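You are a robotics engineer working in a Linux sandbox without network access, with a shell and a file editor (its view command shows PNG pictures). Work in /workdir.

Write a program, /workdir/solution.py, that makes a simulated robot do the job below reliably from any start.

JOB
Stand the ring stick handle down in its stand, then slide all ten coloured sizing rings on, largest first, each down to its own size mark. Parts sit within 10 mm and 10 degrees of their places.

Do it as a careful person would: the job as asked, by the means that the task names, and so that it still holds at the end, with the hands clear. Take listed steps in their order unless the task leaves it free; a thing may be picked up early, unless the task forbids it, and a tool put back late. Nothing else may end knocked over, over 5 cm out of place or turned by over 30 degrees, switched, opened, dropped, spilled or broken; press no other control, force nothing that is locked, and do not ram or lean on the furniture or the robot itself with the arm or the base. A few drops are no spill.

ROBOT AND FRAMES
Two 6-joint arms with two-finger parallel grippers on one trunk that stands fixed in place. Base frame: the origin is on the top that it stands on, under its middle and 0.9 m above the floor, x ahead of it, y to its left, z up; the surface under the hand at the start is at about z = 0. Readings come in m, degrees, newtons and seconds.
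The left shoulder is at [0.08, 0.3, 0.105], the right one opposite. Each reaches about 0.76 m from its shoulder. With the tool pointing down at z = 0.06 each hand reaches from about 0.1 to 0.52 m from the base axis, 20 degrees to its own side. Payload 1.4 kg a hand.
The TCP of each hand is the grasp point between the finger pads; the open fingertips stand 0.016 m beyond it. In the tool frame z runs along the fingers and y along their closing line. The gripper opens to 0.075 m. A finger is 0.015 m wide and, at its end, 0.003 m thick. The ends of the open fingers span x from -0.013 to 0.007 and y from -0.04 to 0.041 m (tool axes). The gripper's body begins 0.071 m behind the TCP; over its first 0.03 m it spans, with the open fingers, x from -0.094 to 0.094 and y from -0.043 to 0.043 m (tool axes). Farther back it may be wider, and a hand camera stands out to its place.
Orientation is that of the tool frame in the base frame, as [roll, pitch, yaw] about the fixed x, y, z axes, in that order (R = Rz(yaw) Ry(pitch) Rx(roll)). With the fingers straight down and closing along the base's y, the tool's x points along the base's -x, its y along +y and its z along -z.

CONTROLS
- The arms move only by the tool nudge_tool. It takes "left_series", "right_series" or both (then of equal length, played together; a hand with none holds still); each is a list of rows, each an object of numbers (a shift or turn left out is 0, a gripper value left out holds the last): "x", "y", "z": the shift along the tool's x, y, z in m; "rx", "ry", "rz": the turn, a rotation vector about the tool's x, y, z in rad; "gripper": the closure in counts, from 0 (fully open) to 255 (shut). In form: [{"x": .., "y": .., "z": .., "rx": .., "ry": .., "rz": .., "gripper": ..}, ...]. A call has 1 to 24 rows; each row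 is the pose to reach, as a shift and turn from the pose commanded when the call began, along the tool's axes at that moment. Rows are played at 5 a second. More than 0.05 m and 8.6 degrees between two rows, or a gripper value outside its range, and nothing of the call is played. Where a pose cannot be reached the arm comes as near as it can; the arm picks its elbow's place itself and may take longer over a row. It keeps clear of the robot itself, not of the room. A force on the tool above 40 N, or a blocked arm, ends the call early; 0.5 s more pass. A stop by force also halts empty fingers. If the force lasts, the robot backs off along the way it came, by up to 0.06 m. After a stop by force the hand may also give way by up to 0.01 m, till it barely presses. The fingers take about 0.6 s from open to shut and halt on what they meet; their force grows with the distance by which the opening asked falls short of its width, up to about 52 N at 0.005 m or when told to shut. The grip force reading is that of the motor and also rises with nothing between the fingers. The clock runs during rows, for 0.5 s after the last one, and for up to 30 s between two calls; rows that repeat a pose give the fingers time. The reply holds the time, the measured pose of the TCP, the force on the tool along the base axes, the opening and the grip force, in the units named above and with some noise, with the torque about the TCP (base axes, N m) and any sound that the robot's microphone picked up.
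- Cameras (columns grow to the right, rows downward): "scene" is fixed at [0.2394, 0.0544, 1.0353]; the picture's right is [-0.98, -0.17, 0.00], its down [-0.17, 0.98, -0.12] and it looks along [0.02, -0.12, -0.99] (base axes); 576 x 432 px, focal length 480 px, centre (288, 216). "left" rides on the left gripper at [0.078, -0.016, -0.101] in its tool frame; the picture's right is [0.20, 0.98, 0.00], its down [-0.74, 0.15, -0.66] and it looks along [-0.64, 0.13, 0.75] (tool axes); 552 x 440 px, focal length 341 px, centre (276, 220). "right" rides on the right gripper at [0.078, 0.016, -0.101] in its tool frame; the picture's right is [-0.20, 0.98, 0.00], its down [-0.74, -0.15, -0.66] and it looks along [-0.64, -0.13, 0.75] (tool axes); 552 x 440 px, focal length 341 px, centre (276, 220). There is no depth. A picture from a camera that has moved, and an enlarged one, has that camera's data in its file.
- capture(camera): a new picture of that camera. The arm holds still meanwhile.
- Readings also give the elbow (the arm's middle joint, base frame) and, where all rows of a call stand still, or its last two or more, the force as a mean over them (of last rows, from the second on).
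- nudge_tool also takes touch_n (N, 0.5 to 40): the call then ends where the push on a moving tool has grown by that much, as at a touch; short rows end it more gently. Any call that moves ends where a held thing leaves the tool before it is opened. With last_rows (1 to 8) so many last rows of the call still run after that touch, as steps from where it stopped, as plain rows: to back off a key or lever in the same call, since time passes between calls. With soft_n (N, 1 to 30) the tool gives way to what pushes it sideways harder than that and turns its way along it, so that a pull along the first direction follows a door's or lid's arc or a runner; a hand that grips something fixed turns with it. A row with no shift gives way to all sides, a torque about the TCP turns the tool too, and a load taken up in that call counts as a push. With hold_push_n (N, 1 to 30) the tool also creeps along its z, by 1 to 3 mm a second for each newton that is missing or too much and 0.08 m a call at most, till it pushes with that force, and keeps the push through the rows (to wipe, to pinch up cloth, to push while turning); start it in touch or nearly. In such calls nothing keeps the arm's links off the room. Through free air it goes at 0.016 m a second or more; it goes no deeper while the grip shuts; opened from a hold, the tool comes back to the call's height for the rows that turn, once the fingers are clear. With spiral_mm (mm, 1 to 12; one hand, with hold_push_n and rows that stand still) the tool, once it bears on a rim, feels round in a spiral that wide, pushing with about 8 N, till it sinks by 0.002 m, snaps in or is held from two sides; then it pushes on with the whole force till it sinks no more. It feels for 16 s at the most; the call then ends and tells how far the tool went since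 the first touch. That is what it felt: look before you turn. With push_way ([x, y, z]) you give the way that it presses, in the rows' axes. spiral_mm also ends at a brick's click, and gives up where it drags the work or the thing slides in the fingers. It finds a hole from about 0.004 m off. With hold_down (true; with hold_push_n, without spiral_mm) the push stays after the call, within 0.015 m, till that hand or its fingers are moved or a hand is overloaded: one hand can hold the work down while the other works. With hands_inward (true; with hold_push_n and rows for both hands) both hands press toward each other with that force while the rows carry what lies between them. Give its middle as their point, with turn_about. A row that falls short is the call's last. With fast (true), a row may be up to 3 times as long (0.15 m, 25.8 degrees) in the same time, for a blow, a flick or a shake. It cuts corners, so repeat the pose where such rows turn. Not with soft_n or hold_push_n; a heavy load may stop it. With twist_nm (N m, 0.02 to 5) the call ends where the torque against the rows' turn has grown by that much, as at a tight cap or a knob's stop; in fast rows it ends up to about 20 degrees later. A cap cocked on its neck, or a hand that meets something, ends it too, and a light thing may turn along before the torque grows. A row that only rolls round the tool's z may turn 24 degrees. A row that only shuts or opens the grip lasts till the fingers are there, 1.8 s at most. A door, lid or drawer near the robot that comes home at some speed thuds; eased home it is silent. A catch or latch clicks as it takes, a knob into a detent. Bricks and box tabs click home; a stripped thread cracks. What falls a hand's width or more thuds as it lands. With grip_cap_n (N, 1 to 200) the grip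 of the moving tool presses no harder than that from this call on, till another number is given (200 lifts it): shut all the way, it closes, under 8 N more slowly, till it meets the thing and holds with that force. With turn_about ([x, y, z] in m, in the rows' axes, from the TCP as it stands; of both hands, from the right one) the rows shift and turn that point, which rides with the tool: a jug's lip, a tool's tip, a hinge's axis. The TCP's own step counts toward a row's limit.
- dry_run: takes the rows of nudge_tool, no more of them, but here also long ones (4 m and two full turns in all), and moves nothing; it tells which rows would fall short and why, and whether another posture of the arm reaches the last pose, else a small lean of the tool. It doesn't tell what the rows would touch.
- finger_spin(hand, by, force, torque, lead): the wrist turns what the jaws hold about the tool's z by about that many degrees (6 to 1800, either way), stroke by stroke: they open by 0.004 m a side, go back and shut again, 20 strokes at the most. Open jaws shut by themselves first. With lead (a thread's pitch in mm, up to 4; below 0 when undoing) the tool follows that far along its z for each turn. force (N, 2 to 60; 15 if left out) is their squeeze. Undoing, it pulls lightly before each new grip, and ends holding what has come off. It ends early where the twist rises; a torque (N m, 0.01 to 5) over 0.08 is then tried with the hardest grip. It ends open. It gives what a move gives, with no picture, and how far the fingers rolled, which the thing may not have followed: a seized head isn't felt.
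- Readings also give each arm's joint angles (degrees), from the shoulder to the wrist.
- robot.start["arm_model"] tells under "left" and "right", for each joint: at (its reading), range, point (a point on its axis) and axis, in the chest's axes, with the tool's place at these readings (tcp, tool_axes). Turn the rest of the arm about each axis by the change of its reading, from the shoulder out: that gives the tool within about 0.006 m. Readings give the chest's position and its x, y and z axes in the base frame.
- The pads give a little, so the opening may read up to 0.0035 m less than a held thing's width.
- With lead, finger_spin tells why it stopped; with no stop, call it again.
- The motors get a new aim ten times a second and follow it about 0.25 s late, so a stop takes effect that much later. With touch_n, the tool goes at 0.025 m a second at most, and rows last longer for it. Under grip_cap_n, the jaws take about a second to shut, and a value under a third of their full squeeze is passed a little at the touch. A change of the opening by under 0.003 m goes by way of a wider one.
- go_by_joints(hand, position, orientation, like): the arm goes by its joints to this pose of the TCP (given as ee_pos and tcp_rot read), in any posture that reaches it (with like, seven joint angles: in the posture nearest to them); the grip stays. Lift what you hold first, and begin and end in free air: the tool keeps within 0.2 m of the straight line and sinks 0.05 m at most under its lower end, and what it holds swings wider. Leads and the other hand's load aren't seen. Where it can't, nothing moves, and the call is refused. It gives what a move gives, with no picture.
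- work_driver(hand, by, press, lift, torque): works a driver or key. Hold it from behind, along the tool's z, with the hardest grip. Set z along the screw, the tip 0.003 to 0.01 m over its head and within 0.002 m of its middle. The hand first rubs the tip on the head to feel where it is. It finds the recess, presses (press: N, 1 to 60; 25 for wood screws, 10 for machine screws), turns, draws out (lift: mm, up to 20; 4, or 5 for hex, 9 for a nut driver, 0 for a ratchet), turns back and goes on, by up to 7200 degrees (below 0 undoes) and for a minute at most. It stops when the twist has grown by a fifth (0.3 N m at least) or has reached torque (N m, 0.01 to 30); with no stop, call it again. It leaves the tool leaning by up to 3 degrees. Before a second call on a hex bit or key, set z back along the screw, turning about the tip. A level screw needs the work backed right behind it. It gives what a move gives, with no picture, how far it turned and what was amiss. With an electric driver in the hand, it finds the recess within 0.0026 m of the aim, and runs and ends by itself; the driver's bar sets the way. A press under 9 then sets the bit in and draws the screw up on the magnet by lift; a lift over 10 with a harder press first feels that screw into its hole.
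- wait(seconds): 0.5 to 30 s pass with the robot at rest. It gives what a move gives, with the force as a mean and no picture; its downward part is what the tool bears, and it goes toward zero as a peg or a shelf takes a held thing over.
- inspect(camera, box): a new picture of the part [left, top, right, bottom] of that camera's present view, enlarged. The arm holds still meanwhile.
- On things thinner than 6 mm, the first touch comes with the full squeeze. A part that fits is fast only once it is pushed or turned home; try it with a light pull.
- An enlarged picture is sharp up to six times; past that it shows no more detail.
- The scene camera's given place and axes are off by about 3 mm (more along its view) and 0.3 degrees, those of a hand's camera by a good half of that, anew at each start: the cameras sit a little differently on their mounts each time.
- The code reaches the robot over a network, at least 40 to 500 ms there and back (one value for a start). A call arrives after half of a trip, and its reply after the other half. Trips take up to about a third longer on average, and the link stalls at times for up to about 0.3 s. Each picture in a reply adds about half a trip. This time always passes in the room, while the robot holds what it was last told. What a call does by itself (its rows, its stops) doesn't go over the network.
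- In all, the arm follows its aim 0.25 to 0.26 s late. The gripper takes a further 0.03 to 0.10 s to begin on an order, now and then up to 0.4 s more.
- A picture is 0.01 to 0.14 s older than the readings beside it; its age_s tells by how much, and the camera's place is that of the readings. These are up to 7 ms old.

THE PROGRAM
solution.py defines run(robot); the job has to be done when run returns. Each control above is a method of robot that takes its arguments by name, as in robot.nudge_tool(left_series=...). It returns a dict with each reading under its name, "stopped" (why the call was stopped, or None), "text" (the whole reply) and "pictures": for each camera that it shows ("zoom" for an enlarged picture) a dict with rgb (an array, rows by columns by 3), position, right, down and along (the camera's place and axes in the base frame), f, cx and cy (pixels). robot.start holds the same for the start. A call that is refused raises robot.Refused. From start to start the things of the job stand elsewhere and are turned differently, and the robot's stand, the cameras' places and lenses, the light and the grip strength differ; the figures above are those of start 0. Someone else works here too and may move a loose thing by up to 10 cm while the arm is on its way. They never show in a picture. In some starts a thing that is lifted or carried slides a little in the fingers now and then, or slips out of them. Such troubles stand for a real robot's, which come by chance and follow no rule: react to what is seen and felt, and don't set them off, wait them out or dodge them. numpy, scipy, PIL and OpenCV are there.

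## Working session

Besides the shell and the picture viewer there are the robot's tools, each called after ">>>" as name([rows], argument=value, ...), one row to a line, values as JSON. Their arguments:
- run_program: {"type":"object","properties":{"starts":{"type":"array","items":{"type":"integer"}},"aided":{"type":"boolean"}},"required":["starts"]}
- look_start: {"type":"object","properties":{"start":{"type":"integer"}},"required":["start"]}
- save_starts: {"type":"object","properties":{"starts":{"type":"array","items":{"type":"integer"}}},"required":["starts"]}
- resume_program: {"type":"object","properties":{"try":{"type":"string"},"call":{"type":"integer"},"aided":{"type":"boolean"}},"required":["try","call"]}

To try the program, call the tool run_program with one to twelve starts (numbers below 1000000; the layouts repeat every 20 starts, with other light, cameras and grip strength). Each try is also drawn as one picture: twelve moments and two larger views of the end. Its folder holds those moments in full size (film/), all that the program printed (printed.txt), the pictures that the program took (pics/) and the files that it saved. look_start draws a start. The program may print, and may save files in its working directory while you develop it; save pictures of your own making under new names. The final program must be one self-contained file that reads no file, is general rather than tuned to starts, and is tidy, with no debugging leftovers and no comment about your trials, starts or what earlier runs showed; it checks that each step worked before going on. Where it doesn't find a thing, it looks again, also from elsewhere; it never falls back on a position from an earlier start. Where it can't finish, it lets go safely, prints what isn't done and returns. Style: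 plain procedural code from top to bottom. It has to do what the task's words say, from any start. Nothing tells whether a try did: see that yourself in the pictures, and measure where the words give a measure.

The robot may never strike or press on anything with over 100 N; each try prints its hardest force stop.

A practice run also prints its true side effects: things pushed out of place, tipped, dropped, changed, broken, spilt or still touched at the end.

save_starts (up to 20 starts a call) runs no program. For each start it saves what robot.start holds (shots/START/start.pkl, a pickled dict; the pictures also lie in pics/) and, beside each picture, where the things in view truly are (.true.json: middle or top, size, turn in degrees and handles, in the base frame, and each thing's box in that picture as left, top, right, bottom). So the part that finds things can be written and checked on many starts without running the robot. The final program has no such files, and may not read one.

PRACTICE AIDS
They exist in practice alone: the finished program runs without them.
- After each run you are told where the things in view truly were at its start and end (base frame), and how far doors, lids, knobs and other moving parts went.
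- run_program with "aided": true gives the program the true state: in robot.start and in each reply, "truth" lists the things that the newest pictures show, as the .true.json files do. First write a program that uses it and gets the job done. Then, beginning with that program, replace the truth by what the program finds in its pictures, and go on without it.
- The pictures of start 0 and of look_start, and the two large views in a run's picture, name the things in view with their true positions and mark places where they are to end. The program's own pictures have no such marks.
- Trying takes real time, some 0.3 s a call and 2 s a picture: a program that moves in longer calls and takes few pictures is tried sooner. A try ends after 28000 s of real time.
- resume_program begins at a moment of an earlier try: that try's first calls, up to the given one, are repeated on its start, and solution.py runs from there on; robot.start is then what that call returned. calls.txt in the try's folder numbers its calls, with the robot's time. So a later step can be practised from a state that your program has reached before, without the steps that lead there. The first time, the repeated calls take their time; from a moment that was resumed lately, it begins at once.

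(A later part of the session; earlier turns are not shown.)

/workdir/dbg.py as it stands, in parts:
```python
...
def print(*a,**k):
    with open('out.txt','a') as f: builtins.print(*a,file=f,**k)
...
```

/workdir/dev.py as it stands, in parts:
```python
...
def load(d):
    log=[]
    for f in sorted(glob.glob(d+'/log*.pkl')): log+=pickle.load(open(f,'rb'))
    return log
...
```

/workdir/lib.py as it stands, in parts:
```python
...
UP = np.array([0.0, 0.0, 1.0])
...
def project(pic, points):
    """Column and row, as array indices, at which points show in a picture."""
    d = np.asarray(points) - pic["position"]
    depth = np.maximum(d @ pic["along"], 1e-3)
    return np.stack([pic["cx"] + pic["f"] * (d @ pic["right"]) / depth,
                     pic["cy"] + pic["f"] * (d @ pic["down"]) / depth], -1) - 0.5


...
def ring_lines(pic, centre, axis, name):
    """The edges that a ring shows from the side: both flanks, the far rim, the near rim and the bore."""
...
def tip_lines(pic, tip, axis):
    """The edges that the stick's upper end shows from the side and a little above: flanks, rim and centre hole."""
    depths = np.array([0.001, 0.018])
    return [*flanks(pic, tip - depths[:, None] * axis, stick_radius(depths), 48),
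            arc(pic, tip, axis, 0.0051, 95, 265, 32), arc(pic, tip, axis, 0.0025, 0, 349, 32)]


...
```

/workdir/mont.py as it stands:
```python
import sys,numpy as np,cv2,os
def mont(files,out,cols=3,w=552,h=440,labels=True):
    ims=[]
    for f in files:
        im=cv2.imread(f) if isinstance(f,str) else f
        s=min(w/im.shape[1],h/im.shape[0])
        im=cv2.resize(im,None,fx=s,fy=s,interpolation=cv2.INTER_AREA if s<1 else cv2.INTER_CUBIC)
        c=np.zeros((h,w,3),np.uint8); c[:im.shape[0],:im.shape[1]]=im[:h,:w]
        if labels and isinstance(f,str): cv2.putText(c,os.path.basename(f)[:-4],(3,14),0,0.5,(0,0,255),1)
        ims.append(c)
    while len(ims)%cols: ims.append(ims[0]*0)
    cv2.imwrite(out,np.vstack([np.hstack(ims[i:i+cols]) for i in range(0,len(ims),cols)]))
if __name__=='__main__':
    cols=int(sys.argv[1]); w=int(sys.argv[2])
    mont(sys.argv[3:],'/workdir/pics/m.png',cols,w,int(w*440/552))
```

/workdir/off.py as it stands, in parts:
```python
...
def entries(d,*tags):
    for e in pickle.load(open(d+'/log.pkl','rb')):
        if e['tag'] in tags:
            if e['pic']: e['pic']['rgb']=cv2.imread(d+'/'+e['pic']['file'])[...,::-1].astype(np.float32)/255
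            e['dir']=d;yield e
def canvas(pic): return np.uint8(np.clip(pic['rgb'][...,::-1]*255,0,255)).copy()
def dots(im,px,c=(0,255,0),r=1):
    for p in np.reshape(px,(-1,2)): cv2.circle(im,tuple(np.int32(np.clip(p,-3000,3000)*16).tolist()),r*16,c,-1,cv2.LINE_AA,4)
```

```bash
cd /workdir; cat runs/018_start3/printed.txt; grep -v ' tap ' runs/018_start3/out.txt | cut -c1-170
```

```text
mount [ 0.08  -0.016 -0.1  ] [-0.  0. -0.]
mount [ 0.077  0.015 -0.101] [-0.  0. -0.]
[ 7  6 10  6  4  5  6  0  3 12  0 14  2  8  2  2  3  3  5  2  9 12  3  8  2  1  1  4]
   collar 0.6722775101661682 [-0.001 -0.001  0.   ]
      line_up [0.4]
   touch 0.001383823617667236
   handle 0.43 0.66 0.60 [1.231 0.161 0.004] [0.689 0.359 0.004] [-4.67   1.812  0.   ] [0.09, 0.381] 0.08500342415097621
   handle 0.44 0.65 0.55 [-0.087  0.014  0.001] [-0.041 -0.006  0.   ] [-4.588  1.362  0.   ] [0.085, 0.377] 0.0801017362713804
      line_up [3.6 2.  1.7 1.3 0.8 0.6 0.9 3.4 3.4 3.1]
   handle 0.44 0.60 0.51 [-0.01  -0.064 -0.001] [ 0.045 -0.068 -0.001] [-5.554  2.192  0.   ] [0.088, 0.38] 0.08371624922073953
      line_up [1.8 1.7 1.3 1.  0.4]
   handle 0.43 0.63 0.55 [0.028 0.055 0.001] [-0.029  0.021  0.   ] [-5.966  2.417  0.   ] [0.088, 0.379] 0.08294113166154622
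      line_up [0.8 0.3]
   entry0 [ 0.001 -0.002 -0.005]
   entry [ 0.004 -0.002 -0.006]
   handle 0.44 0.64 0.51 [-0.087 -0.062 -0.   ] [-0.22   0.089  0.006] [-6.751  2.363  0.   ] [0.095, 0.386] 0.08965798961876843
   handle 0.41 0.74 0.65 [ 0.693 -0.035 -0.02 ] [-0.077  0.107  0.004] [-6.484  2.233 -0.   ] [0.081, 0.372] 0.07613018902637764
      line_up [4.  0.6 0.6 0.3]
   handle 0.43 0.57 0.38 [-0.061 -0.002  0.002] [ 0.115 -0.172 -0.008] [-5.119  2.086  0.   ] [0.084, 0.375] 0.07888519812663472
      line_up [1.4 1.7 0.4 0.2]
   handle 0.43 0.62 0.51 [-0.006 -0.002  0.   ] [-0.024  0.008  0.001] [-5.604  1.801  0.   ] [0.086, 0.377] 0.08082527835227342
      line_up [0.4 0.5 0.4 0.3]
   entry0 [ 0.001 -0.002 -0.005]
   entry [ 0.002 -0.001 -0.006]
   handle 0.45 0.68 0.60 [-0.996  0.094  0.022] [-1.354  0.212  0.031] [-6.642  2.218  0.   ] [0.093, 0.384] 0.08815659751832396
   handle 0.41 0.74 0.64 [ 0.096  0.032 -0.003] [0.025 0.132 0.001] [-6.67   2.519  0.   ] [0.08, 0.371] 0.07473569968088722
      line_up [3.1 2.6 1.  1.4 1.7 1.1 2.9 0.5 0.5 0.4]
   handle 0.43 0.58 0.40 [-0.137 -0.078  0.003] [ 0.096 -0.192 -0.005] [-5.614  1.958  0.   ] [0.085, 0.376] 0.0798694263191686
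      line_up [1.1 2.1 0.4]
   handle 0.44 0.63 0.53 [ 0.037  0.017 -0.   ] [-0.036  0.043  0.001] [-5.533  1.688  0.   ] [0.086, 0.377] 0.08138569833768532
      line_up [0.1]
   entry0 [ 0.001 -0.001 -0.005]
   entry [ 0.002 -0.001 -0.006]
   handle 0.45 0.69 0.63 [-0.082  0.039  0.002] [-0.403  0.094  0.008] [-6.74   2.013  0.   ] [0.093, 0.384] 0.08748968555517746
   handle 0.43 0.74 0.66 [ 0.205  0.023 -0.006] [-0.015  0.143  0.002] [-6.476  2.23   0.   ] [0.081, 0.372] 0.07593138422236181
      line_up [3.6 0.7 0.6 0.4]
   handle 0.44 0.58 0.40 [-0.258 -0.045  0.008] [ 0.088 -0.209 -0.008] [-5.267  2.261  0.   ] [0.083, 0.374] 0.07771345515134358
      line_up [0.9 0.9 0.5 0.4 1.9 1.2 0.1]
   entry0 [ 0.001 -0.001 -0.005]
   entry [ 0.002  0.001 -0.006]
   handle 0.45 0.68 0.59 [-0.022  0.045  0.001] [-0.456  0.12   0.009] [-6.198  2.528  0.   ] [0.094, 0.385] 0.0890433588358627
   handle 0.46 0.74 0.63 [ 0.212  0.082 -0.004] [-0.048  0.052  0.002] [-5.905  1.771  0.   ] [0.082, 0.373] 0.07685902482701819
      line_up [3.2 4.7 0.9 0.4]
   handle 0.44 0.63 0.53 [-0.219 -0.079  0.005] [ 0.095 -0.098 -0.004] [-5.268  1.787  0.   ] [0.084, 0.375] 0.0790964781023813
      line_up [0.6 0.9 0.8 1.1 1.8 1.3 0.3]
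   entry0 [ 0.001 -0.002 -0.006]
   entry [ 0.001 -0.001 -0.014]
   down [ 0.003 -0.    -0.048]
tip 0.87 [-3.327 -0.259  2.   ]
ring blue 0.84 [0.036 0.017 0.   ]
== blue 0 214 right 45 0 [66. 32. 93.  7. 90.  0.] (np.float64(0.0), 45)
   hover 218 0.72 [ 3.015  0.809 -1.579] 1.0
      paint blue [230.98   0.32   0.25] 0.45
      line_up [5.4 1.3 1.2 0.7]
   touch [ 0.042  0.466 -2.259]
   width 0.0251 0.0257964
   held 0.67 [ 0.412 -0.104  2.651] 0.6
      paint blue [223.96   0.58   0.37] 0.79
   sight 231 [0.67 0.86 0.67] [-1.8 -2.2  9.5] own [0.6 0.3 8.6] true [-2. -2.  9.]/0 tip [-0.3 -0.5 -0.9]
      line_up [3.9 1.3 1.4 1. ]
   held 0.59 [ 0.184  0.387 -0.147] 0.5
      paint blue [224.05   0.55   0.38] 0.74
   sight 236 [0.66 0.77 0.73] [-0.5  0.2  8.6] own [-0.   0.7  8.3] true [-1.  0.  7.]/1 tip [-0.1 -0.1 -1.4]
      line_up [1.3 0.9]
   on [-1.014 -1.075 -8.368]
   low [2.326 3.418 7.614] [  -1.   -1. -173.]/3 180.6 0.0255 [-1.7, -1.6, 2.2]
   seat 0.59 [3.886 9.467 9.906] [   0.    1. -173.]/1
      paint blue [223.9    0.52   0.37] 0.79
tip 0.87 [0.021 0.634 2.249]
ring orange 0.81 [0.027 0.042 0.   ]
== orange 0 252 right 45 2 [ 31.  27. 100.   4.  90.   0.] (np.float64(0.0), 45)
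   hover 256 0.72 [ 1.468 -1.669 -1.078] 2.0
      paint orange [23.63  0.84  0.37] 0.9
      line_up [5.2 0.4]
   touch [-0.461  0.117 -1.936]
   width 0.0243 0.0249836
   held 0.73 [ 1.119 -0.383  1.75 ] 1.2
      paint orange [21.92  0.84  0.49] 0.85
   sight 266 [0.69 0.79 0.78] [-1.4 -1.1 10.7] own [-0.2  0.  10.3] true [-1. -1. 11.]/2 tip [ 1.7  1.  -0.2]
      line_up [2.9 1.9 1.3 0.2]
   held 0.71 [ 0.401  0.139 -0.637] 0.2
      paint orange [21.75  0.84  0.48] 0.84
   sight 271 [0.69 0.75 0.78] [ 1.4  0.8 13.2] own [ 2.2  1.7 12.9] true [ 1.  1. 14.]/3 tip [-0.8  0.1 -0. ]
      line_up [0.7]
   on [ -1.023  -3.152 -10.965]
   low [2.568 2.005 4.339] [  -1.   -1. -162.]/1 167.1 0.0241 [-1.5, -0.7, 1.1]
   seat 0.7 [-1.415  0.632  4.701] [   0.   -1. -162.]/2
      paint orange [20.68  0.82  0.51] 0.74
tip 0.85 [-0.915 -1.03   0.219]
ring green 0.73 [-0.005  0.047  0.   ]
== green 0 285 left 45 0 [ 37. -22. 156.  -4.  90.   0.] (np.float64(0.0), 45)
   hover 288 0.73 [0.643 0.149 0.948] 1.0
      paint green [102.88   0.61   0.3 ] 0.74
      line_up [3.4 1.5 0.9]
   touch [ 0.183 -1.457 -1.462]
   width 0.0234 0.024170799999999996
   held 0.59 [1.588 0.342 0.889] 0.6
      paint green [123.47   0.6    0.42] 0.89
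   sight 300 [0.65 0.84 0.55] [-2.6  0.3  9.9] own [-1.  -1.1  9.3] true [-2.  0. 10.]/1 tip [ 1.6 -0.1 -0.3]
      line_up [3.7 1.9 1.8 0.3]
   held 0.63 [-0.145 -0.419  0.025] 0.9
      paint green [124.33   0.6    0.43] 0.89
   sight 305 [0.67 0.82 0.6 ] [ 1.  -0.4  7.4] own [ 0.9 -0.3  7.5] true [ 2. -1.  9.]/1 tip [-0.5 -0.5  1.6]
      line_up [0.5]
   on [-1.393  2.42  -9.853]
   low [ 1.657 -2.643  4.999] [   0.    1. -147.]/0 153.5 0.0236 [-2.2, -0.4, -0.4]
   seat 0.75 [ 0.065 -3.614  6.058] [   0.    0. -147.]/2
      paint green [122.58   0.57   0.38] 0.92
tip 0.88 [-1.212  0.772 -1.343]
ring pink 0.89 [-0.006 -0.049  0.   ]
== pink 0 320 right 45 19 [ -7. -54. 162.  31. 124.  43.] (np.float64(0.0), 45)
   hover 323 0.64 [-1.224  0.685  2.203] 1.0
      paint pink [343.2    0.43   0.39] 0.91
      line_up [2.3 1.4 0.4]
   touch [-3.024 -2.123 -2.206]
   width 0.0221 0.023358
   held 0.68 [ 3.165 -0.025 -0.399] 0.6
      paint pink [342.6    0.44   0.55] 0.81
   sight 335 [0.65 0.77 0.71] [-2.3 -0.9  8.4] own [-1.   0.5  7.9] true [-2. -1.  8.]/1 tip [ 1.2 -0.5 -0.8]
      line_up [3.2 1.  0.4]
   held 0.7 [ 0.395 -0.073 -0.661] 0.2
      paint pink [342.58   0.44   0.54] 0.8
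   sight 339 [0.64 0.79 0.71] [ 1.7 -0.5  7.9] own [2.4 0.1 7.6] true [ 2. -1.  7.]/1 tip [-1.4  1.3 -1. ]
      line_up [1.8 0.5]
   held 0.67 [-0.177  0.108  0.273] 0.2
      paint pink [342.99   0.44   0.53] 0.81
   sight 342 [0.66 0.8  0.72] [0.6 0.3 7.8] own [2.2 2.  7.3] true [1. 0. 7.]/1 tip [-0.3 -0.3  0.2]
      line_up [0.3]
   on [-1.233 -2.799 -9.802]
   low [2.202 3.859 5.293] [   0.    0. -134.]/0 140.0 0.0225 [0.0, 1.3, 1.4]
   seat 0.56 [ 0.72  -4.669  5.539] [   0.    0. -135.]/2
      paint pink [343.08   0.44   0.56] 0.68
tip 0.89 [ 0.53  -1.016  1.583]
ring black 0.75 [ 0.078 -0.123  0.   ]
== black 0 356 right 45 0 [ 36.  15. 118.  -2.  90.   0.] (np.float64(0.0), 45)
   hover 360 0.69 [ 3.494 -0.612 -1.733] 0.0
      paint black [38.43  0.58  0.12] 0.81
      line_up [6.3 1.3 1. ]
   touch [-0.236 -0.85  -2.124]
   width 0.0215 0.022545199999999998
   held 0.57 [ 0.285 -0.307  3.642] 1.4
      paint black [39.25  0.13  0.14] 0.84
   sight 371 [0.69 0.88 0.57] [-2.  -0.9  9.6] own [1.2 2.5 8.5] true [-2. -1. 10.]/1 tip [ 1.8  0.3 -0.1]
      line_up [3.2 1.5 1.1 0.6]
   held 0.54 [ 0.11   0.361 -0.091] 1.6
      paint black [39.18  0.13  0.14] 0.82
   sight 376 [0.63 0.89 0.64] [ 1.3 -0.5 11.6] own [ 3.   1.3 10.8] true [ 2. -1. 10.]/1 tip [-1.   1.5 -2.2]
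      line_up [1.7 0.8 0.2]
   held 0.43 [ 0.331 -0.048  2.907] 10.7
      paint black [39.31  0.11  0.13] 0.81
   sight 380 [0.63 0.47 0.58] [0.9 1.  8.2] own [3.7 3.9 7.1] true [ 2.  1. 11.]/1 tip [-0.1  0.1  2. ]
      line_up [0.4]
   on [ -1.198  -2.733 -11.502]
   low [0.474 4.982 5.835] [  -1.    1. -118.]/2 126.4 0.022 [0.2, 0.9, 2.1]
   seat 0.78 [-0.16   2.012  4.598] [   0.    0. -122.]/2
      paint black [40.07  0.11  0.17] 0.75
tip 0.87 [-0.459 -1.832  0.271]
ring red 0.78 [0.015 0.04  0.   ]
== red 0 394 right 45 0 [ -1. -22. 154.  -4.  90.   0.] (np.float64(0.0), 45)
   hover 397 0.73 [ 2.229 -0.147  1.416] 1.0
      paint red [10.16  0.84  0.41] 0.65
      line_up [4.3 0.7]
   touch [-1.079  0.15  -1.929]
   width 0.0208 0.0217324
   held 0.62 [ 1.95  -0.33   1.172] 0.8
      paint red [4.15 0.82 0.38] 0.77
   sight 408 [0.68 0.83 0.76] [-2.6 -1.9  8.6] own [-1.8 -1.1  8.5] true [-3. -2. 11.]/2 tip [-0.4 -0.3  1.9]
      line_up [4.  1.5 1.  0.4]
   held 0.61 [ 2.17  -3.469 -0.173] 10.5
      paint red [7.46 0.78 0.46] 0.6
   sight 413 [0.64 0.59 0.68] [ 4.2 -2.9 10.1] own [ 3.8 -3.3 10.2] true [ 1.  0. 10.]/2 tip [-1.   0.6 -3.7]
      line_up [5.4 0.6]
   held 0.54 [-1.41   2.384  2.067] 2.2
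      paint red [4.44 0.83 0.41] 0.75
   sight 416 [0.79 0.5  0.57] [-3.5  4.1  7. ] own [-1.9  5.8  6.6] true [-5.  5. 10.]/2 tip [ 1.4 -1.3  2.4]
      line_up [5.  1.3 0.5]
   held 0.61 [ 0.456 -5.486 -0.984] 0.3
      paint red [9.3  0.73 0.48] 0.56
   sight 420 [0.68 0.44 0.75] [ 6.  -2.7  9.2] own [ 5.  -3.6  9.5] true [ 0.  2. 10.]/2 tip [-1.2  0.8 -1.9]
      line_up [6.6 0.8 1.  0.7]
   on [2.487 4.189 3.406]
   held 0.58 [-3.536  5.409  2.843] 10.2
      paint red [4.09 0.83 0.39] 0.77
   sight 428 [0.5  0.86 0.38] [-0.1  7.6 11.5] own [-1.6  6.4 12.2] true [-6.  4. 13.]/11 tip [-6.  -4.6  1.8]
      line_up [7.  1.2 0.2]
   held 0.5 [ 0.727 -0.377 -1.117] 1.8
      paint red [4.89 0.8  0.45] 0.71
   sight 432 [0.46 0.78 0.76] [-5.3 -4.5 16.1] own [-1.6 -0.9 15.3] true [-7. -3. 14.]/12 tip [ 5.7  4.5 -3.8]
      line_up [8.3 0.6]
   held 0.58 [0.527 1.121 2.148] 9.4
      paint red [5.11 0.8  0.44] 0.7
   sight 435 [0.53 0.61 0.72] [-0.2  1.9 11.3] own [ 0.3  2.5 11.3] true [-1.  2. 13.]/11 tip [-0.3  0.3  2.9]
      line_up [1.3 0.7]
   held 0.54 [-1.245 -0.378  1.993] 0.1
      paint red [4.99 0.81 0.42] 0.72
   sight 438 [0.52 0.59 0.76] [ 0.1  1.6 11.6] own [ 1.8  3.3 11.5] true [ 0.  2. 13.]/11 tip [ 0.2 -0.2 -0.2]
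      line_up [0.8 0.3]
   on [ -0.957  -2.239 -10.534]
   low [1.84  3.779 5.284] [   0.    1. -105.]/2 112.9 0.021 [0.2, 0.7, -0.7]
   seat 0.74 [0.794 1.965 4.667] [   0.    0. -108.]/0
      paint red [3.42 0.77 0.47] 0.72
tip 0.87 [1.529 0.264 0.659]
ring white 0.95 [-0.003 -0.04   0.   ]
== white 0 453 left 45 3 [ 64.  12. 124.  -3.  99.   9.] (np.float64(0.0), 45)
== white 0 454 left 40 5 [ 62.  14. 118.   5.  90.   0.] (np.float64(0.9999999999999002), 41)
   hover 458 0.67 [0.744 1.659 0.187] 0.0
      paint white [38.48  0.19  0.48] 0.05
      line_up [6.8 0.8]
   touch [-0.197 -1.447 -1.844]
   width 0.0201 0.0209196
   held 0.67 [1.294 0.169 0.974] 0.3
      paint white [40.82  0.08  0.78] 0.74
   sight 469 [0.73 0.76 0.6 ] [0.3 2.9 8.8] own [0.9 2.4 8.6] true [ 0.  3. 10.]/2 tip [-0.6 -0.2  1. ]
      line_up [3.7 0.5]
   held 0.69 [-0.702  0.16   1.06 ] 0.1
      paint white [41.43  0.08  0.72] 0.64
   sight 472 [0.6  0.7  0.63] [-1.1 -1.4 10.6] own [ 1.6 -3.8  9.4] true [-2. -1.  8.]/1 tip [ 1.3  1.6 -3.5]
      line_up [1.9 1.  0.6 1.1 0.6]
   held 0.7 [-0.948  0.19   1.446] 0.1
      paint white [41.35  0.08  0.75] 0.71
   sight 478 [0.6  0.76 0.62] [ 1.1 -1.6 12. ] own [ 4.  -4.2 10.7] true [ 1. -1.  9.]/2 tip [-0.3 -0.1 -0.1]
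      line_up [0.4]
   on [-1.196  2.254 -8.004]
   low [ 2.567 -3.118  8.463] [  1.   0. -93.]/1 99.3 0.0201 [-1.5, -0.7, 1.4]
   seat 0.67 [ 7.404 -9.769  3.36 ] [  0.   0. -93.]/2
      paint white [44.11  0.15  0.51] 0.14
tip 0.86 [-0.512 -1.126  2.645]
ring purple 0.82 [0.003 0.005 0.   ]
== purple 0 493 left 45 0 [ 35.  12. 124.  -4.  90.   0.] (np.float64(0.0), 45)
   hover 497 0.75 [ 1.863  0.717 -0.947] 1.0
      paint purple [273.06   0.54   0.34] 0.8
      line_up [3.5 1.4 1.3 1.8 0.3]
   touch [-0.503 -0.275 -2.127]
   width 0.0194 0.020106799999999998
   held 0.68 [0.062 0.157 3.289] 2.1
      paint purple [265.82   0.59   0.54] 0.82
   sight 511 [0.71 0.77 0.58] [-3.4  1.   8.6] own [ 0.4 -2.5  7.5] true [-3.  1.  9.]/1 tip [0.4 1.  0.9]
      line_up [4.3 1.5 1.9 0.6 0.4]
   held 0.61 [-1.229  0.011  1.793] 1.1
      paint purple [265.59   0.59   0.53] 0.78
   sight 517 [0.72 0.79 0.54] [ 1.1 -0.5  7.1] own [ 1.7 -1.1  7. ] true [2. 0. 9.]/1 tip [-0.6 -0.4  0.9]
      line_up [0.7 0.5]
   on [-0.685  2.391 -7.561]
   low [ 2.081 -2.004  4.265] [  0.  -1. -79.]/1 85.8 0.0195 [0.2, 0.1, 2.8]
   seat 0.79 [ 1.065 -3.954  5.501] [ -1.   1. -79.]/2
      paint purple [267.05   0.56   0.45] 0.8
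tip 0.86 [ 0.255 -0.753 -1.843]
ring yellow 0.93 [-0.022 -0.007  0.   ]
== yellow 0 532 right 45 8 [ 55. -29. 157.   1.  90.   0.] (np.float64(0.0), 45)
   hover 536 0.65 [-0.544  0.573 -0.139] 1.0
      paint yellow [47.15  0.8   0.32] 0.81
      line_up [2.1 0.9]
   touch [-6.615  0.398 -1.856]
   width 0.018 0.019294
   held 0.76 [ 5.604  0.12  -3.544] 0.3
      paint yellow [46.72  0.88  0.5 ] 0.82
   sight 547 [0.67 0.52 0.67] [-4.8 -5.9  9.2] own [-4.8 -5.9  9.5] true [-5. -5. 11.]/1 tip [-3.5 -2.1  2.1]
      line_up [8.5 0.4]
   held 0.74 [-2.436 -0.545  3.992] 0.4
      paint yellow [46.6   0.87  0.55] 0.82
   sight 550 [0.67 0.52 0.63] [ 0.2  1.3 10.3] own [ 1.4  2.5 10.2] true [ 0.  2. 10.]/1 tip [ 0.6 -0.5 -2.5]
      line_up [0.6 0.8 0.5 0.1]
   on [ -1.136  -3.082 -10.741]
   low [0.764 3.911 6.439] [  0.   1. -65.]/1 72.2 0.0185 [0.4, 0.3, 2.3]
   seat 0.77 [1.159 3.257 6.696] [  0.   0. -65.]/2
      paint yellow [46.91  0.86  0.57] 0.77
tip 0.86 [2.882 2.595 0.407]
ring teal 0.79 [-0.008 -0.03   0.   ]
== teal 0 567 right 45 8 [ 74.  -4. 138.  -5.  90.   0.] (np.float64(0.0), 45)
   hover 571 0.73 [ 0.306  3.1   -0.37 ] 2.0
      paint teal [183.17   0.54   0.23] 0.67
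      line_up [2.1 0.8]
   touch [-3.704 -0.211 -1.586]
   width 0.0176 0.0184812
   held 0.65 [ 4.122 -0.135 -2.094] 1.6
      paint teal [174.74   0.63   0.33] 0.8
   sight 582 [0.68 0.79 0.76] [-5.  -3.9 11.2] own [-4.3 -3.2 10.9] true [-5. -3. 12.]/1 tip [0.7 0.6 0.3]
      line_up [7.7 1.8 1.  1.1 0.8 0.4 0.4 0. ]
   held 0.63 [-0.056 -0.024  0.095] 0.1
      paint teal [174.51   0.63   0.33] 0.81
   sight 591 [0.68 0.76 0.79] [ 0.9  0.9 13. ] own [ 2.2  2.2 12.6] true [ 1.  2. 12.]/1 tip [-0.6 -0.3 -1.7]
      line_up [0.4 0.4 0.2]
   on [ -1.612  -3.472 -12.417]
   low [0.582 4.064 6.345] [  0.   2. -52.]/1 58.7 0.018 [-0.2, 0.9, 3.6]
   seat 0.64 [-0.428  2.93   6.821] [  0.   0. -52.]/1
      paint teal [172.72   0.61   0.32] 0.81
cpu 71.085071229
```

View /workdir/runs/018_start3/film.png

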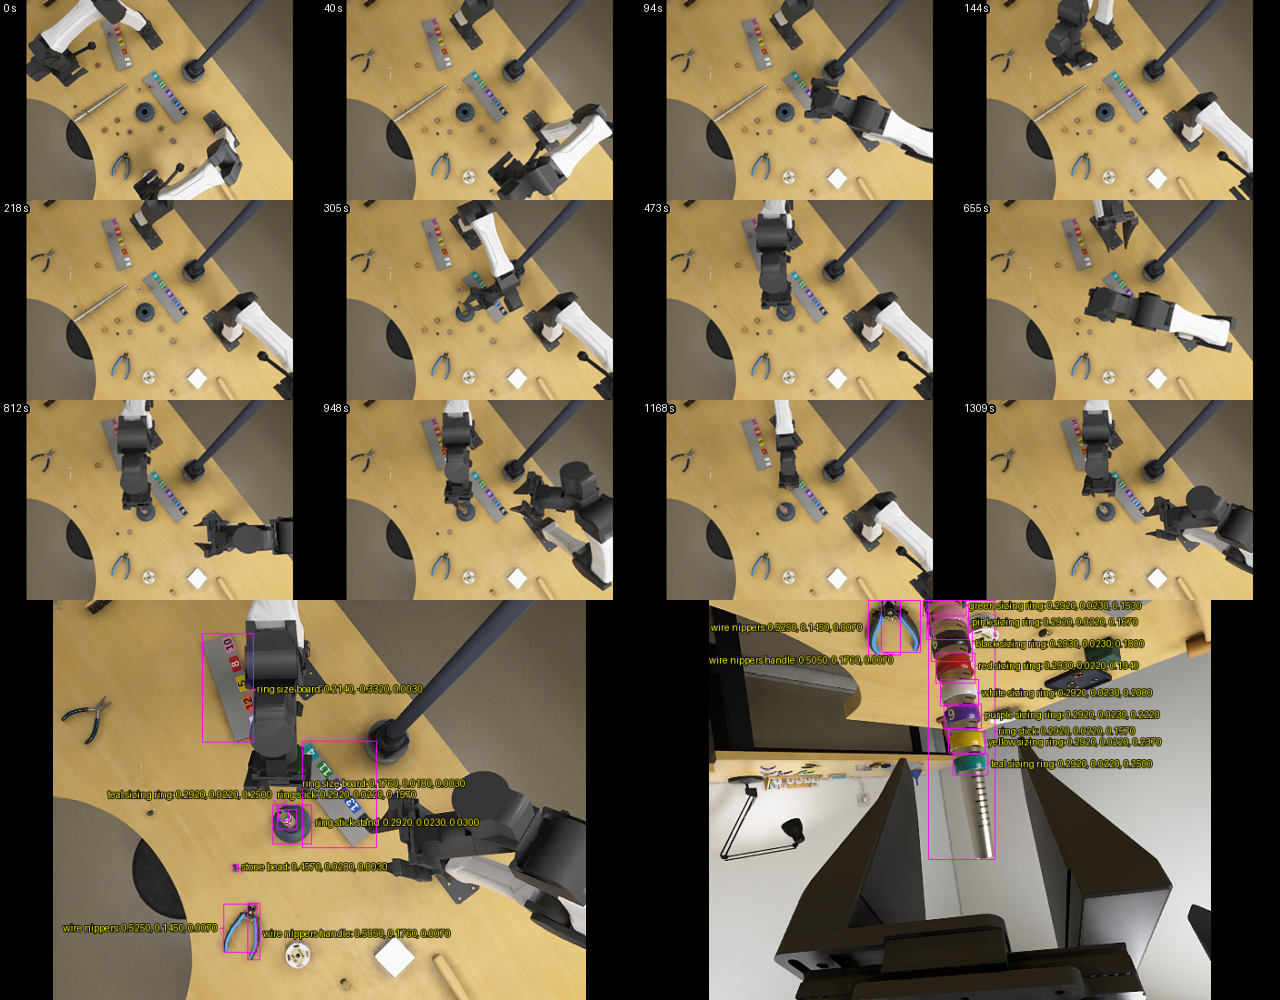

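```bash
cd /workdir; grep -v ' tap \|paint' runs/018_start26/out.txt | cut -c1-150; cat off.py; cat g2.py
```

```text
mount [ 0.079 -0.017 -0.1  ] [0. 0. 0.]
mount [ 0.075  0.015 -0.098] [-0.  0. -0.]
[11  9  2  6  3  7  0  5  0  1  4  5  2  3  4  6  0  4  0  3  1  1  2  3 11  4  4  0]
   collar 0.7153794169425964 [-0.001  0.001 -0.   ]
      line_up [1.2]
   touch 0.00043895156074132136
   handle 0.46 0.58 0.55 [0.8   0.829 0.007] [-0.319  0.416 -0.005] [-0.042 -1.283  0.   ] [0.087, 0.377] 0.08560227973506764
   handle 0.49 0.58 0.52 [-0.179 -0.1    0.001] [-0.057  0.017 -0.   ] [-0.296 -1.454  0.   ] [0.074, 0.365] 0.0732639634212078
      line_up [0.7 3.4 0.8 1.4 1.  0.9 0.4]
   entry0 [ 0.001 -0.    -0.002]
   entry [ 0.002 -0.    -0.002]
   handle 0.47 0.55 0.61 [-0.103  0.006 -0.002] [-0.001 -0.117 -0.001] [-0.864 -5.384  0.   ] [0.089, 0.38] 0.08861238337090063
   handle 0.49 0.62 0.61 [ 0.052  0.028 -0.   ] [ 0.05  -0.058  0.001] [-1.301 -4.633 -0.   ] [0.079, 0.369] 0.07742463154967985
      line_up [3.4 0.7 1.4 1.8 1.2 1.8 0.4 2.5 0.8 2.1]
   handle 0.49 0.52 0.39 [-0.017 -0.021 -0.   ] [-0.079  0.165 -0.002] [-1.694 -3.223  0.   ] [0.084, 0.375] 0.08302588715348569
      line_up [2.  3.3 0.2]
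   handle 0.48 0.55 0.52 [ 0.029 -0.001  0.   ] [-0.013 -0.056 -0.001] [-1.075 -3.207  0.   ] [0.086, 0.377] 0.08497587144344931
      line_up [0.8 0.7 0.6 0.7 0.3]
   entry0 [-0.     0.001 -0.01 ]
   entry [ 0.     0.    -0.014]
   down [ 0.001  0.001 -0.049]
tip 0.85 [0.566 0.229 2.   ]
ring blue 0.51 [0.19  0.248 0.   ]
== blue 0 159 left 45 30 [-22. -20. 153.  -4.  90.   0.] (np.float64(12.000000000000018), 57)
   hover 162 0.72 [ 1.421  2.858 -0.432] 1.0
      line_up [2.6 2.4 0.9]
   touch [-0.899  0.787 -2.015]
   width 0.0245 0.0257964
   held 0.7 [ 0.971 -0.277  1.605] 1.1
   sight 175 [0.83 0.9  0.61] [-2.2 -1.2  7.5] own [-0.6 -1.2  7.4] true [-2.  0.  8.]/11 tip [ 1.1  0.  -0.6]
      line_up [2.2 2.1 1.5 1.6 1.5 1. ]
   held 0.72 [-0.384  0.079  0.546] 0.1
   sight 182 [0.74 0.79 0.6 ] [-1.5  2.2  4.1] own [0.4 2.1 4.1] true [-1.  3.  4.]/10 tip [-1.3 -1.9  0. ]
      line_up [2.2 0.2]
   held 0.69 [-0.944  0.208  1.447] 0.1
   sight 185 [0.83 0.83 0.59] [-0.2  0.5  6.8] own [2.4 0.3 6.8] true [0. 1. 6.]/11 tip [-0.4 -0.2 -1.6]
      line_up [0.5]
   on [ -2.006   1.261 -10.938]
   low [ 2.808 -0.029  7.296] [  -1.    1. -173.]/0 180.6 0.0246 [0.3, -0.1, 1.9]
   seat 0.85 [5.996 0.177 8.714] [   0.    0. -173.]/2
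tip 0.86 [0.089 1.968 2.153]
ring orange 0.82 [0.077 0.023 0.   ]
== orange 0 200 left 45 36 [ 34.  21. 109.   4.  73. -18.] (np.float64(12.000000000000018), 57)
   hover 204 0.67 [ 2.246  0.28  -1.765] 1.0
      line_up [3.  1.3 0.9]
   touch [ 0.083  0.328 -1.469]
   width 0.0244 0.0249836
   held 0.74 [-0.443  0.589  3.182] 0.8
   sight 216 [0.83 0.77 0.5 ] [0.8 1.6 9.4] own [2.6 1.5 9.6] true [ 1.  2. 10.]/12 tip [-2.6 -2.5 -0.6]
      line_up [1.9 1.4 1.1 0.2]
   held 0.73 [-0.567 -0.518  0.805] 1.0
   sight 221 [0.78 0.77 0.46] [-0.5 -0.8 23.6] own [-0.8 -0.8 24. ] true [-1.  0. 24.]/14 tip [ 0.1  0.2 -2.9]
      line_up [1.3 2.5 1.3 0.2]
   on [-2.285  0.272 -9.766]
   low [ 1.797 -0.73   7.085] [   0.    0. -160.]/2 167.1 0.024 [-3.5, 0.2, 0.9]
   seat 0.85 [4.754 2.149 8.202] [   0.    0. -161.]/1
tip 0.85 [2.612 2.282 3.493]
ring green 0.67 [ 0.02  -0.006  0.   ]
== green 0 239 left 45 30 [ 41.  12. 122.  -3.  90.   0.] (np.float64(12.000000000000018), 57)
   hover 243 0.69 [ 2.463 -0.75  -1.958] 1.0
      line_up [1.8 1.2 0.5]
   touch [-1.052  1.529 -1.832]
   width 0.0235 0.024170799999999996
   held 0.73 [ 1.785 -0.258  0.282] 0.3
   sight 255 [0.82 0.91 0.57] [-0.7  2.1  9.5] own [-0.9  2.1  9.5] true [-1.  3. 10.]/11 tip [-0.6 -3.1 -0.9]
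      line_up [2.  0.9 0.1]
   held 0.71 [ 0.084 -0.091 -0.12 ] 0.1
   sight 259 [0.84 0.9  0.59] [-0.3 -0.2 13.3] own [-0.5 -0.2 13.3] true [ 0.  0. 14.]/12 tip [-0.   0.2  0.1]
      line_up [0.4]
   on [-1.984  0.319 -5.754]
   low [ 3.61  -1.337 11.054] [   0.    0. -140.]/3 153.5 0.0231 [-2.1, 0.2, -0.2]
   seat 0.86 [2.823 1.39  2.794] [   0.    0. -150.]/1
tip 0.85 [0.583 2.884 0.771]
ring pink 0.89 [ 0.033 -0.01   0.   ]
== pink 0 274 left 45 30 [ 41. -12. 147.  -6.  90.   0.] (np.float64(12.000000000000018), 57)
   hover 278 0.68 [ 0.486 -0.325 -1.218] 1.0
      line_up [0.6]
   touch [-1.316  0.834 -1.547]
   width 0.0223 0.023358
   held 0.75 [1.519 0.077 0.491] 0.3
   sight 289 [0.83 0.81 0.52] [-0.9  0.9 10. ] own [-0.9  0.9 10.1] true [-1.  1. 10.]/11 tip [-0.6 -0.2 -0.7]
      line_up [1.1 0.6]
   on [-2.176 -0.032 -7.237]
   low [ 2.517 -1.826  6.104] [   0.    0. -132.]/2 140.0 0.0225 [0.3, -0.2, 0.5]
   seat 0.74 [ 2.514 -1.211  2.983] [   0.    0. -136.]/2
tip 0.86 [0.956 0.026 0.723]
ring black 0.7 [-0.148 -0.731  0.   ]
== black 0 305 left 45 33 [ 47. -35. 160.   3.  79. -11.] (np.float64(12.000000000000018), 57)
   hover 309 0.65 [ 1.164 -0.185 -0.916] 2.0
      line_up [1.8 0.7]
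   touch [-0.647  0.38  -1.862]
   width 0.0218 0.022545199999999998
   held 0.72 [ 2.017 -0.286  0.474] 1.0
   sight 321 [0.83 0.84 0.65] [-0.2  3.3  8.9] own [-0.1  3.2  8.9] true [0. 4. 9.]/11 tip [-0.3 -2.7 -0.7]
      line_up [3.2 1.1 2.3 2.  0.5]
   held 0.74 [-0.985  0.574  1.52 ] 0.7
   sight 327 [0.84 0.84 0.65] [-0.3 -0.9 16. ] own [ 1.3 -1.  16. ] true [ 0. -1. 16.]/12 tip [0.3 0.8 0.8]
      line_up [1.  0.1]
   on [-1.867  0.435 -9.613]
   low [2.862 0.33  7.185] [   0.    0. -116.]/3 126.4 0.0217 [0.5, -0.5, 1.9]
   seat 0.81 [2.627 0.661 2.617] [   0.    0. -122.]/1
tip 0.84 [ 0.125  1.825 -0.127]
ring red 0.73 [-0.034 -0.011  0.   ]
== red 0 343 left 45 30 [ 29.  -1. 137.  -6.  90.   0.] (np.float64(12.000000000000018), 57)
   hover 347 0.73 [ 2.504  0.342 -1.93 ] 1.0
      line_up [3.1 0.3]
   touch [-0.511  0.133 -1.974]
   width 0.021 0.0217324
   held 0.57 [2.992 0.282 1.962] 10.9
   sight 358 [0.82 0.42 0.71] [1.9 2.7 7.5] own [0.7 2.8 7.6] true [ 1.  3. 10.]/12 tip [-1.5 -2.9 -0.4]
      line_up [3.3 1.  0.9 0.5]
   held 0.69 [-1.516  0.384 -0.733] 10.7
   sight 363 [0.83 0.8  0.56] [-1.2 -3.2  8.6] own [-1.4 -3.2  8.5] true [-1. -4.  9.]/11 tip [ 2.8  2.8 -0.3]
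      line_up [3.3 0.7]
   held 0.72 [-0.481 -0.151  0.671] 0.6
   sight 366 [0.84 0.78 0.52] [ 0.3  3.8 16. ] own [ 2.3  3.7 16.1] true [ 0.  4. 16.]/12 tip [-2.5 -3.5 -0.5]
      line_up [4.  2.4 1.4 1.1 1.7 0.8 0.1]
   held 0.65 [-1.544  0.389  2.39 ] 0.1
   sight 374 [0.77 0.8  0.51] [-0.3 -2.4 22. ] own [ 2.4 -2.5 21.9] true [ 0. -3. 22.]/13 tip [ 1.3  2.2 -0.1]
      line_up [2.2 0.7 0.4]
   on [ -2.718   0.709 -13.468]
   low [2.443 0.021 6.635] [   1.    0. -105.]/1 112.9 0.0214 [-0.4, -0.7, 0.5]
   seat 0.84 [2.36  0.269 7.138] [   0.    0. -105.]/2
tip 0.85 [0.065 1.387 1.256]
ring white 0.96 [-0.     0.025  0.   ]
== white 0 391 left 45 33 [ 53.  26. 101.   4.  99.   9.] (np.float64(12.000000000000018), 57)
   hover 395 0.68 [ 0.099  0.029 -0.735] 0.0
      line_up [1.7 0.6]
   touch [-0.63   0.767 -1.48 ]
   width 0.0203 0.0209196
   held 0.73 [ 1.32  -0.047  0.58 ] 1.1
   sight 406 [0.83 0.74 0.71] [ 1.6  1.5 14.2] own [ 0.7  1.5 14.2] true [ 2.  2. 15.]/12 tip [-0.2 -2.2 -2.5]
      line_up [2.1 1.  0.7 0.3]
   held 0.75 [ 0.14   0.053 -0.172] 0.2
   sight 411 [0.83 0.73 0.74] [ 0.1 -0.4 12.2] own [-0.1 -0.4 12.2] true [ 0.  0. 13.]/12 tip [-0.1  0.3  1.8]
      line_up [0.5]
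   on [-1.897  0.137 -8.319]
   low [ 2.713  0.523 10.602] [  1.  -1. -86.]/4 99.3 0.0202 [0.5, -0.1, 1.8]
   seat 0.66 [3.242 1.421 3.766] [  0.   0. -95.]/2
tip 0.85 [0.249 1.999 0.765]
ring purple 0.79 [0.011 0.039 0.   ]
== purple 0 425 left 45 30 [ 48.   4. 131.  -5.  90.   0.] (np.float64(12.000000000000018), 57)
   hover 429 0.72 [ 1.596 -2.075 -1.841] 1.0
      line_up [3.2 3.1 3.  1.3 0.7]
   touch [-0.016 -0.279 -1.956]
   width 0.0191 0.020106799999999998
   held 0.71 [ 1.17  -0.375  1.186] 0.7
   sight 444 [0.82 0.91 0.71] [0.8 0.9 9.9] own [1.  0.9 9.9] true [ 1.  1. 10.]/11 tip [ 0.3 -2.  -0.9]
      line_up [1.3 0.9 0.6 0.7 0.9 1.2 1.3 1.3 0.5]
   held 0.4 [-1.009  0.751  4.963] 15.0
   sight 454 [0.78 0.38 0.56] [ 2.1 -0.9 27.4] own [ 6.2 -1.1 27.5] true [ 1.  0. 30.]/14 tip [0.  0.6 0.3]
      line_up [0.9 0.6 0.9 0.7 0.5]
   on [-0.811  0.909 -6.496]
   low [ 4.492  0.705 11.27 ] [  1.  -1. -71.]/5 85.8 0.0192 [-1.9, 0.9, -0.1]
   seat 0.81 [2.038 0.897 3.093] [  0.   0. -81.]/1
tip 0.84 [-0.345  1.435  0.63 ]
ring yellow 0.89 [0.017 0.134 0.   ]
== yellow 0 472 left 45 33 [ 54.  -5. 141.  -5.  99.  10.] (np.float64(12.000000000000018), 57)
   hover 476 0.71 [ 1.101 -2.136 -1.308] 1.0
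      line_up [1.4 0.7]
   touch [-0.165 -0.472 -1.606]
   width 0.0185 0.019294
   held 0.73 [ 1.523 -0.272  0.728] 0.4
   sight 488 [0.84 0.82 0.51] [1.5 1.1 9.2] own [1.5 1.1 9.2] true [ 2.  1. 10.]/11 tip [-0.2 -2.1 -0.5]
      line_up [2.  1.7 1.4 1.2 0.7 0.3]
   held 0.71 [ 0.107 -0.154 -0.149] 0.1
   sight 495 [0.83 0.79 0.52] [-0.7 -1.4  9.8] own [-0.7 -1.4  9.8] true [ 0. -1. 10.]/11 tip [ 0.3  1.1 -0.3]
      line_up [1.6 0.7 1.  0.9 1.2 0.6 0.8 0.4]
   held 0.73 [ 0.302  0.104 -0.491] 0.2
   sight 504 [0.83 0.84 0.53] [-0.4  0.8  9.5] own [-0.9  0.8  9.5] true [0. 1. 9.]/11 tip [-0.8 -0.2 -0. ]
      line_up [0.7 1.  0.7 0.1]
   on [ -2.271   0.584 -12.836]
   low [2.709 0.081 7.071] [  0.   0. -64.]/2 72.2 0.0185 [1.2, -0.4, 2.4]
   seat 0.81 [3.078 0.109 4.234] [  0.   0. -67.]/0
tip 0.83 [0.678 1.175 0.888]
ring teal 0.41 [-0.064  0.052  0.   ]
== teal 0 521 left 45 30 [ -7. -33. 160.   1.  90.   0.] (np.float64(12.000000000000018), 57)
   hover 524 0.75 [ 1.737  1.73  -0.983] 1.0
      line_up [3.2 1.3 0.3]
   touch [-0.963 -0.894 -1.776]
   width 0.0176 0.0184812
   held 0.71 [0.926 0.419 1.519] 0.2
   sight 537 [0.83 0.79 0.56] [ 0.2  1.3 10. ] own [2.  1.2 9.9] true [ 1.  1. 10.]/12 tip [ 0.9  0.  -1.1]
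      line_up [1.4 0.5 0.5 0.4 0.5 0.4 0.5 0.2]
   held 0.68 [-0.799 -0.081  1.229] 0.6
   sight 546 [0.82 0.79 0.62] [-0.6 -0.3  6.4] own [ 2.3 -0.5  6.4] true [0. 0. 7.]/11 tip [-0.6  0.   0.3]
      line_up [0.5 0.5 0.5 0.5 0.2]
   on [ -2.623   0.74  -13.696]
   low [2.756 0.665 6.948] [  1.   0. -50.]/2 58.7 0.018 [-1.3, -0.4, -0.5]
   seat 0.79 [ 2.296 -0.875  3.986] [  0.   0. -54.]/0
cpu 60.502204237
from lib import *
import json,glob,pickle,time
np.set_printoptions(precision=3,suppress=True,linewidth=200)
def layout(i):
    T={}
    for f in glob.glob(f'shots/{i}/pics/*.true.json')+glob.glob(f'shots/{i}/*.true.json'):
        d=json.load(open(f));d=d if isinstance(d,list) else d.get('things',d)
        for t in d: T[t['name']]=t
    return T
def C(t): return np.array(t.get('centre',t.get('middle')))
def fake(i):
    T=layout(i)
    job=SimpleNamespace(arms=[make_arm('left',1),make_arm('right',-1)],stand=None,tip=None,chance=np.random.default_rng(0),T=T)
    for a in job.arms: a.reading=PARKED.copy()
    job.stand=C(T['ring stick stand'])+.03*UP if 'ring stick stand' in T else None
    job.rings={n:C(T[n+' sizing ring']) for n in SIZES if n+' sizing ring' in T}
    return job
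import mont
def entries(d,*tags):
    for e in pickle.load(open(d+'/log.pkl','rb')):
        if e['tag'] in tags:
            if e['pic']: e['pic']['rgb']=cv2.imread(d+'/'+e['pic']['file'])[...,::-1].astype(np.float32)/255
            e['dir']=d;yield e
def canvas(pic): return np.uint8(np.clip(pic['rgb'][...,::-1]*255,0,255)).copy()
def dots(im,px,c=(0,255,0),r=1):
    for p in np.reshape(px,(-1,2)): cv2.circle(im,tuple(np.int32(np.clip(p,-3000,3000)*16).tolist()),r*16,c,-1,cv2.LINE_AA,4)
from g1 import *
ims=[]
E=list(entries('runs/017_start3','over_o','over'))
for e,o in zip(E[::2],E[1::2]):
    arm=[a for a in e['arms'] if a.hand==e['hand']][0];y=forward(arm,angles(arm))[1][:,1];pic,po=e['pic'],o['pic'];t=time.time()
    sh=partial(ring_lines,name=e['name']);so=lambda *a:sh(*a)[:3]
    c,ax,s=fit_outline(pic,sh,e['p'],[turn(np.radians(a)*y)@UP for a in range(-21,22,3)],.005)
    tp,tax,ts=fit_outline(pic,tip_lines,e['tip'],[UP],.009,.01)
    co,axo,so_=fit_outline(po,so,c,[ax],.006,.01)
    to,taxo,tso=fit_outline(po,tip_lines,tp+co-c,[UP],.005,.01);t=time.time()-t
    for p,S,a,b in((pic,sh,(c,ax),(tp,tax)),(po,so,(co,axo),(to,taxo))):
        im=canvas(p);dots(im,project(p,np.vstack(S(p,*a)))[::2]);dots(im,project(p,np.vstack(tip_lines(p,*b)))[::2],(0,0,255));ims.append(im)
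    c2=tri(pic,c,po,co);t2=tri(pic,tp,po,to);w=unit(c-pic['position'])
    T=e['truth'];tr=C(T[e['name']+' sizing ring'])-C(T['ring stick'])-.145*UP
    print('%-7s'%e['name'],'own',(c-tp)*1e3,'tri',(c2-t2)*1e3,'true',tr*1e3,'depth err %.2f (%.2f %.2f)'%((c-tp-c2+t2)@w*1e3,(c-c2)@w*1e3,(tp-t2)@w*1e3),np.round([s,ts,so_,tso,angle_between(ax,UP),angle_between(tax,UP),t],2))
mont.mont([ims[i] for i in (0,1,3,5,6,7,8,9,13,15,16,17)],'pics/m.png',4,480,383)
print('hover')
for e in entries('runs/017_start3','hover','down'):
    pic=e['pic'];c,ax,s=fit_outline(pic,partial(ring_lines,name=e['name']),e['ring'],[UP],.01);w=unit(c-pic['position'])
    if e['tag']=='hover': off=e['off']
    tr=C(e['truth'][e['name']+' sizing ring'])+off
    print('%-7s'%e['name'],e['tag'],(c-tr)*1e3,(e['ring']-tr)*1e3,np.round([(c-tr)@w*1e3,s,angle_between(ax,UP),fit_outline(pic,partial(ring_lines,name=e['name']),e['ring']+.018*UP,[UP],.006)[2]],2))
```

```bash
cd /workdir; ls start0 start0/pics; python3 - <<'E'
import json
d=json.load(open('shots/3/pics/000_scene.true.json')) if __import__('os').path.exists('shots/3/pics/000_scene.true.json') else None
print(json.dumps(d)[:1800])
E
cat > h1.py <<'E'
from off import *
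import sys
d=sys.argv[1];names=sys.argv[2].split(',');ims=[]
for e in entries(d,'own','side'):
    if e['name'] in names:
        p=e['pic'];im=canvas(p)
        if e['ring'] is not None:
            L=ring_lines(p,*e['ring'],e['name']);dots(im,project(p,np.vstack(L if e['tag']=='own' else L[:3]))[::2])
        dots(im,project(p,np.vstack(tip_lines(p,e['fit'],UP)))[::2],(255,0,0))
        cv2.putText(im,str(e['n']),(5,25),0,.8,(255,255,0),2);ims.append(im)
a=int(sys.argv[3]) if len(sys.argv)>3 else 0
mont.mont(ims[a:a+12],'pics/m.png',4,480,383)
E
python3 h1.py runs/018_start3 red
```

```text
start0:
pics

start0/pics:
000_left.json
000_left.png
000_right.json
000_right.png
000_scene.json
000_scene.png
{"time_s": 0.0, "things": [{"name": "ring stick stand", "centre": [0.296, 0.023, 0.03], "size": [0.09, 0.09, 0.06], "yaw": -167.0, "tilt": 0, "foot_top_z": [0.0, 0.06], "box": [236, 222, 278, 264]}, {"name": "ring stick", "centre": [0.437, -0.136, 0.01], "size": [0.025, 0.025, 0.29], "yaw": 90.0, "tilt": 92, "foot_top_z": [-0.009, 0.029], "box": [101, 181, 218, 265]}, {"name": "black sizing ring", "centre": [0.424, -0.024, 0.004], "size": [0.023, 0.023, 0.008], "yaw": -4.0, "tilt": 0, "foot_top_z": [0.0, 0.008], "box": [190, 255, 202, 265]}, {"name": "blue sizing ring", "centre": [0.269, 0.206, 0.004], "size": [0.026, 0.026, 0.008], "yaw": 33.0, "tilt": 0, "foot_top_z": [0.0, 0.008], "box": [311, 299, 323, 311]}, {"name": "purple sizing ring", "centre": [0.407, 0.054, 0.004], "size": [0.02, 0.02, 0.008], "yaw": -176.0, "tilt": 0, "foot_top_z": [0.0, 0.008], "box": [218, 280, 228, 290]}, {"name": "green sizing ring", "centre": [0.281, 0.126, 0.004], "size": [0.024, 0.024, 0.008], "yaw": -23.0, "tilt": 0, "foot_top_z": [0.0, 0.008], "box": [285, 272, 296, 283]}, {"name": "white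 sizing ring", "centre": [0.254, -0.082, 0.004], "size": [0.021, 0.021, 0.008], "yaw": -146.0, "tilt": 0, "foot_top_z": [0.0, 0.008], "box": [240, 188, 249, 198]}, {"name": "orange sizing ring", "centre": [0.497, -0.022, 0.004], "size": [0.025, 0.025, 0.008], "yaw": -93.0, "tilt": 0, "foot_top_z": [0.0, 0.008], "box": [162, 275, 175, 287]}, {"name": "yellow sizing ring", "centre": [0.209, -0.062, 0.01], "size": [0.02, 0.02, 0.008], "yaw": 34.0, "tilt": 0, "foot_top_z": [0.006, 0.014], "box": [262, 183, 271, 192]}, {"name": "red sizing ring", "centre": [0.35, -0.296, 0.004], "size": [0.022, 0.022, 0.008], "yaw": -165.0, "tilt": 0, "foot_top_z": [0.0, 0.008], "box": [148, 136, 159, 146]}, {"name": "pi
```

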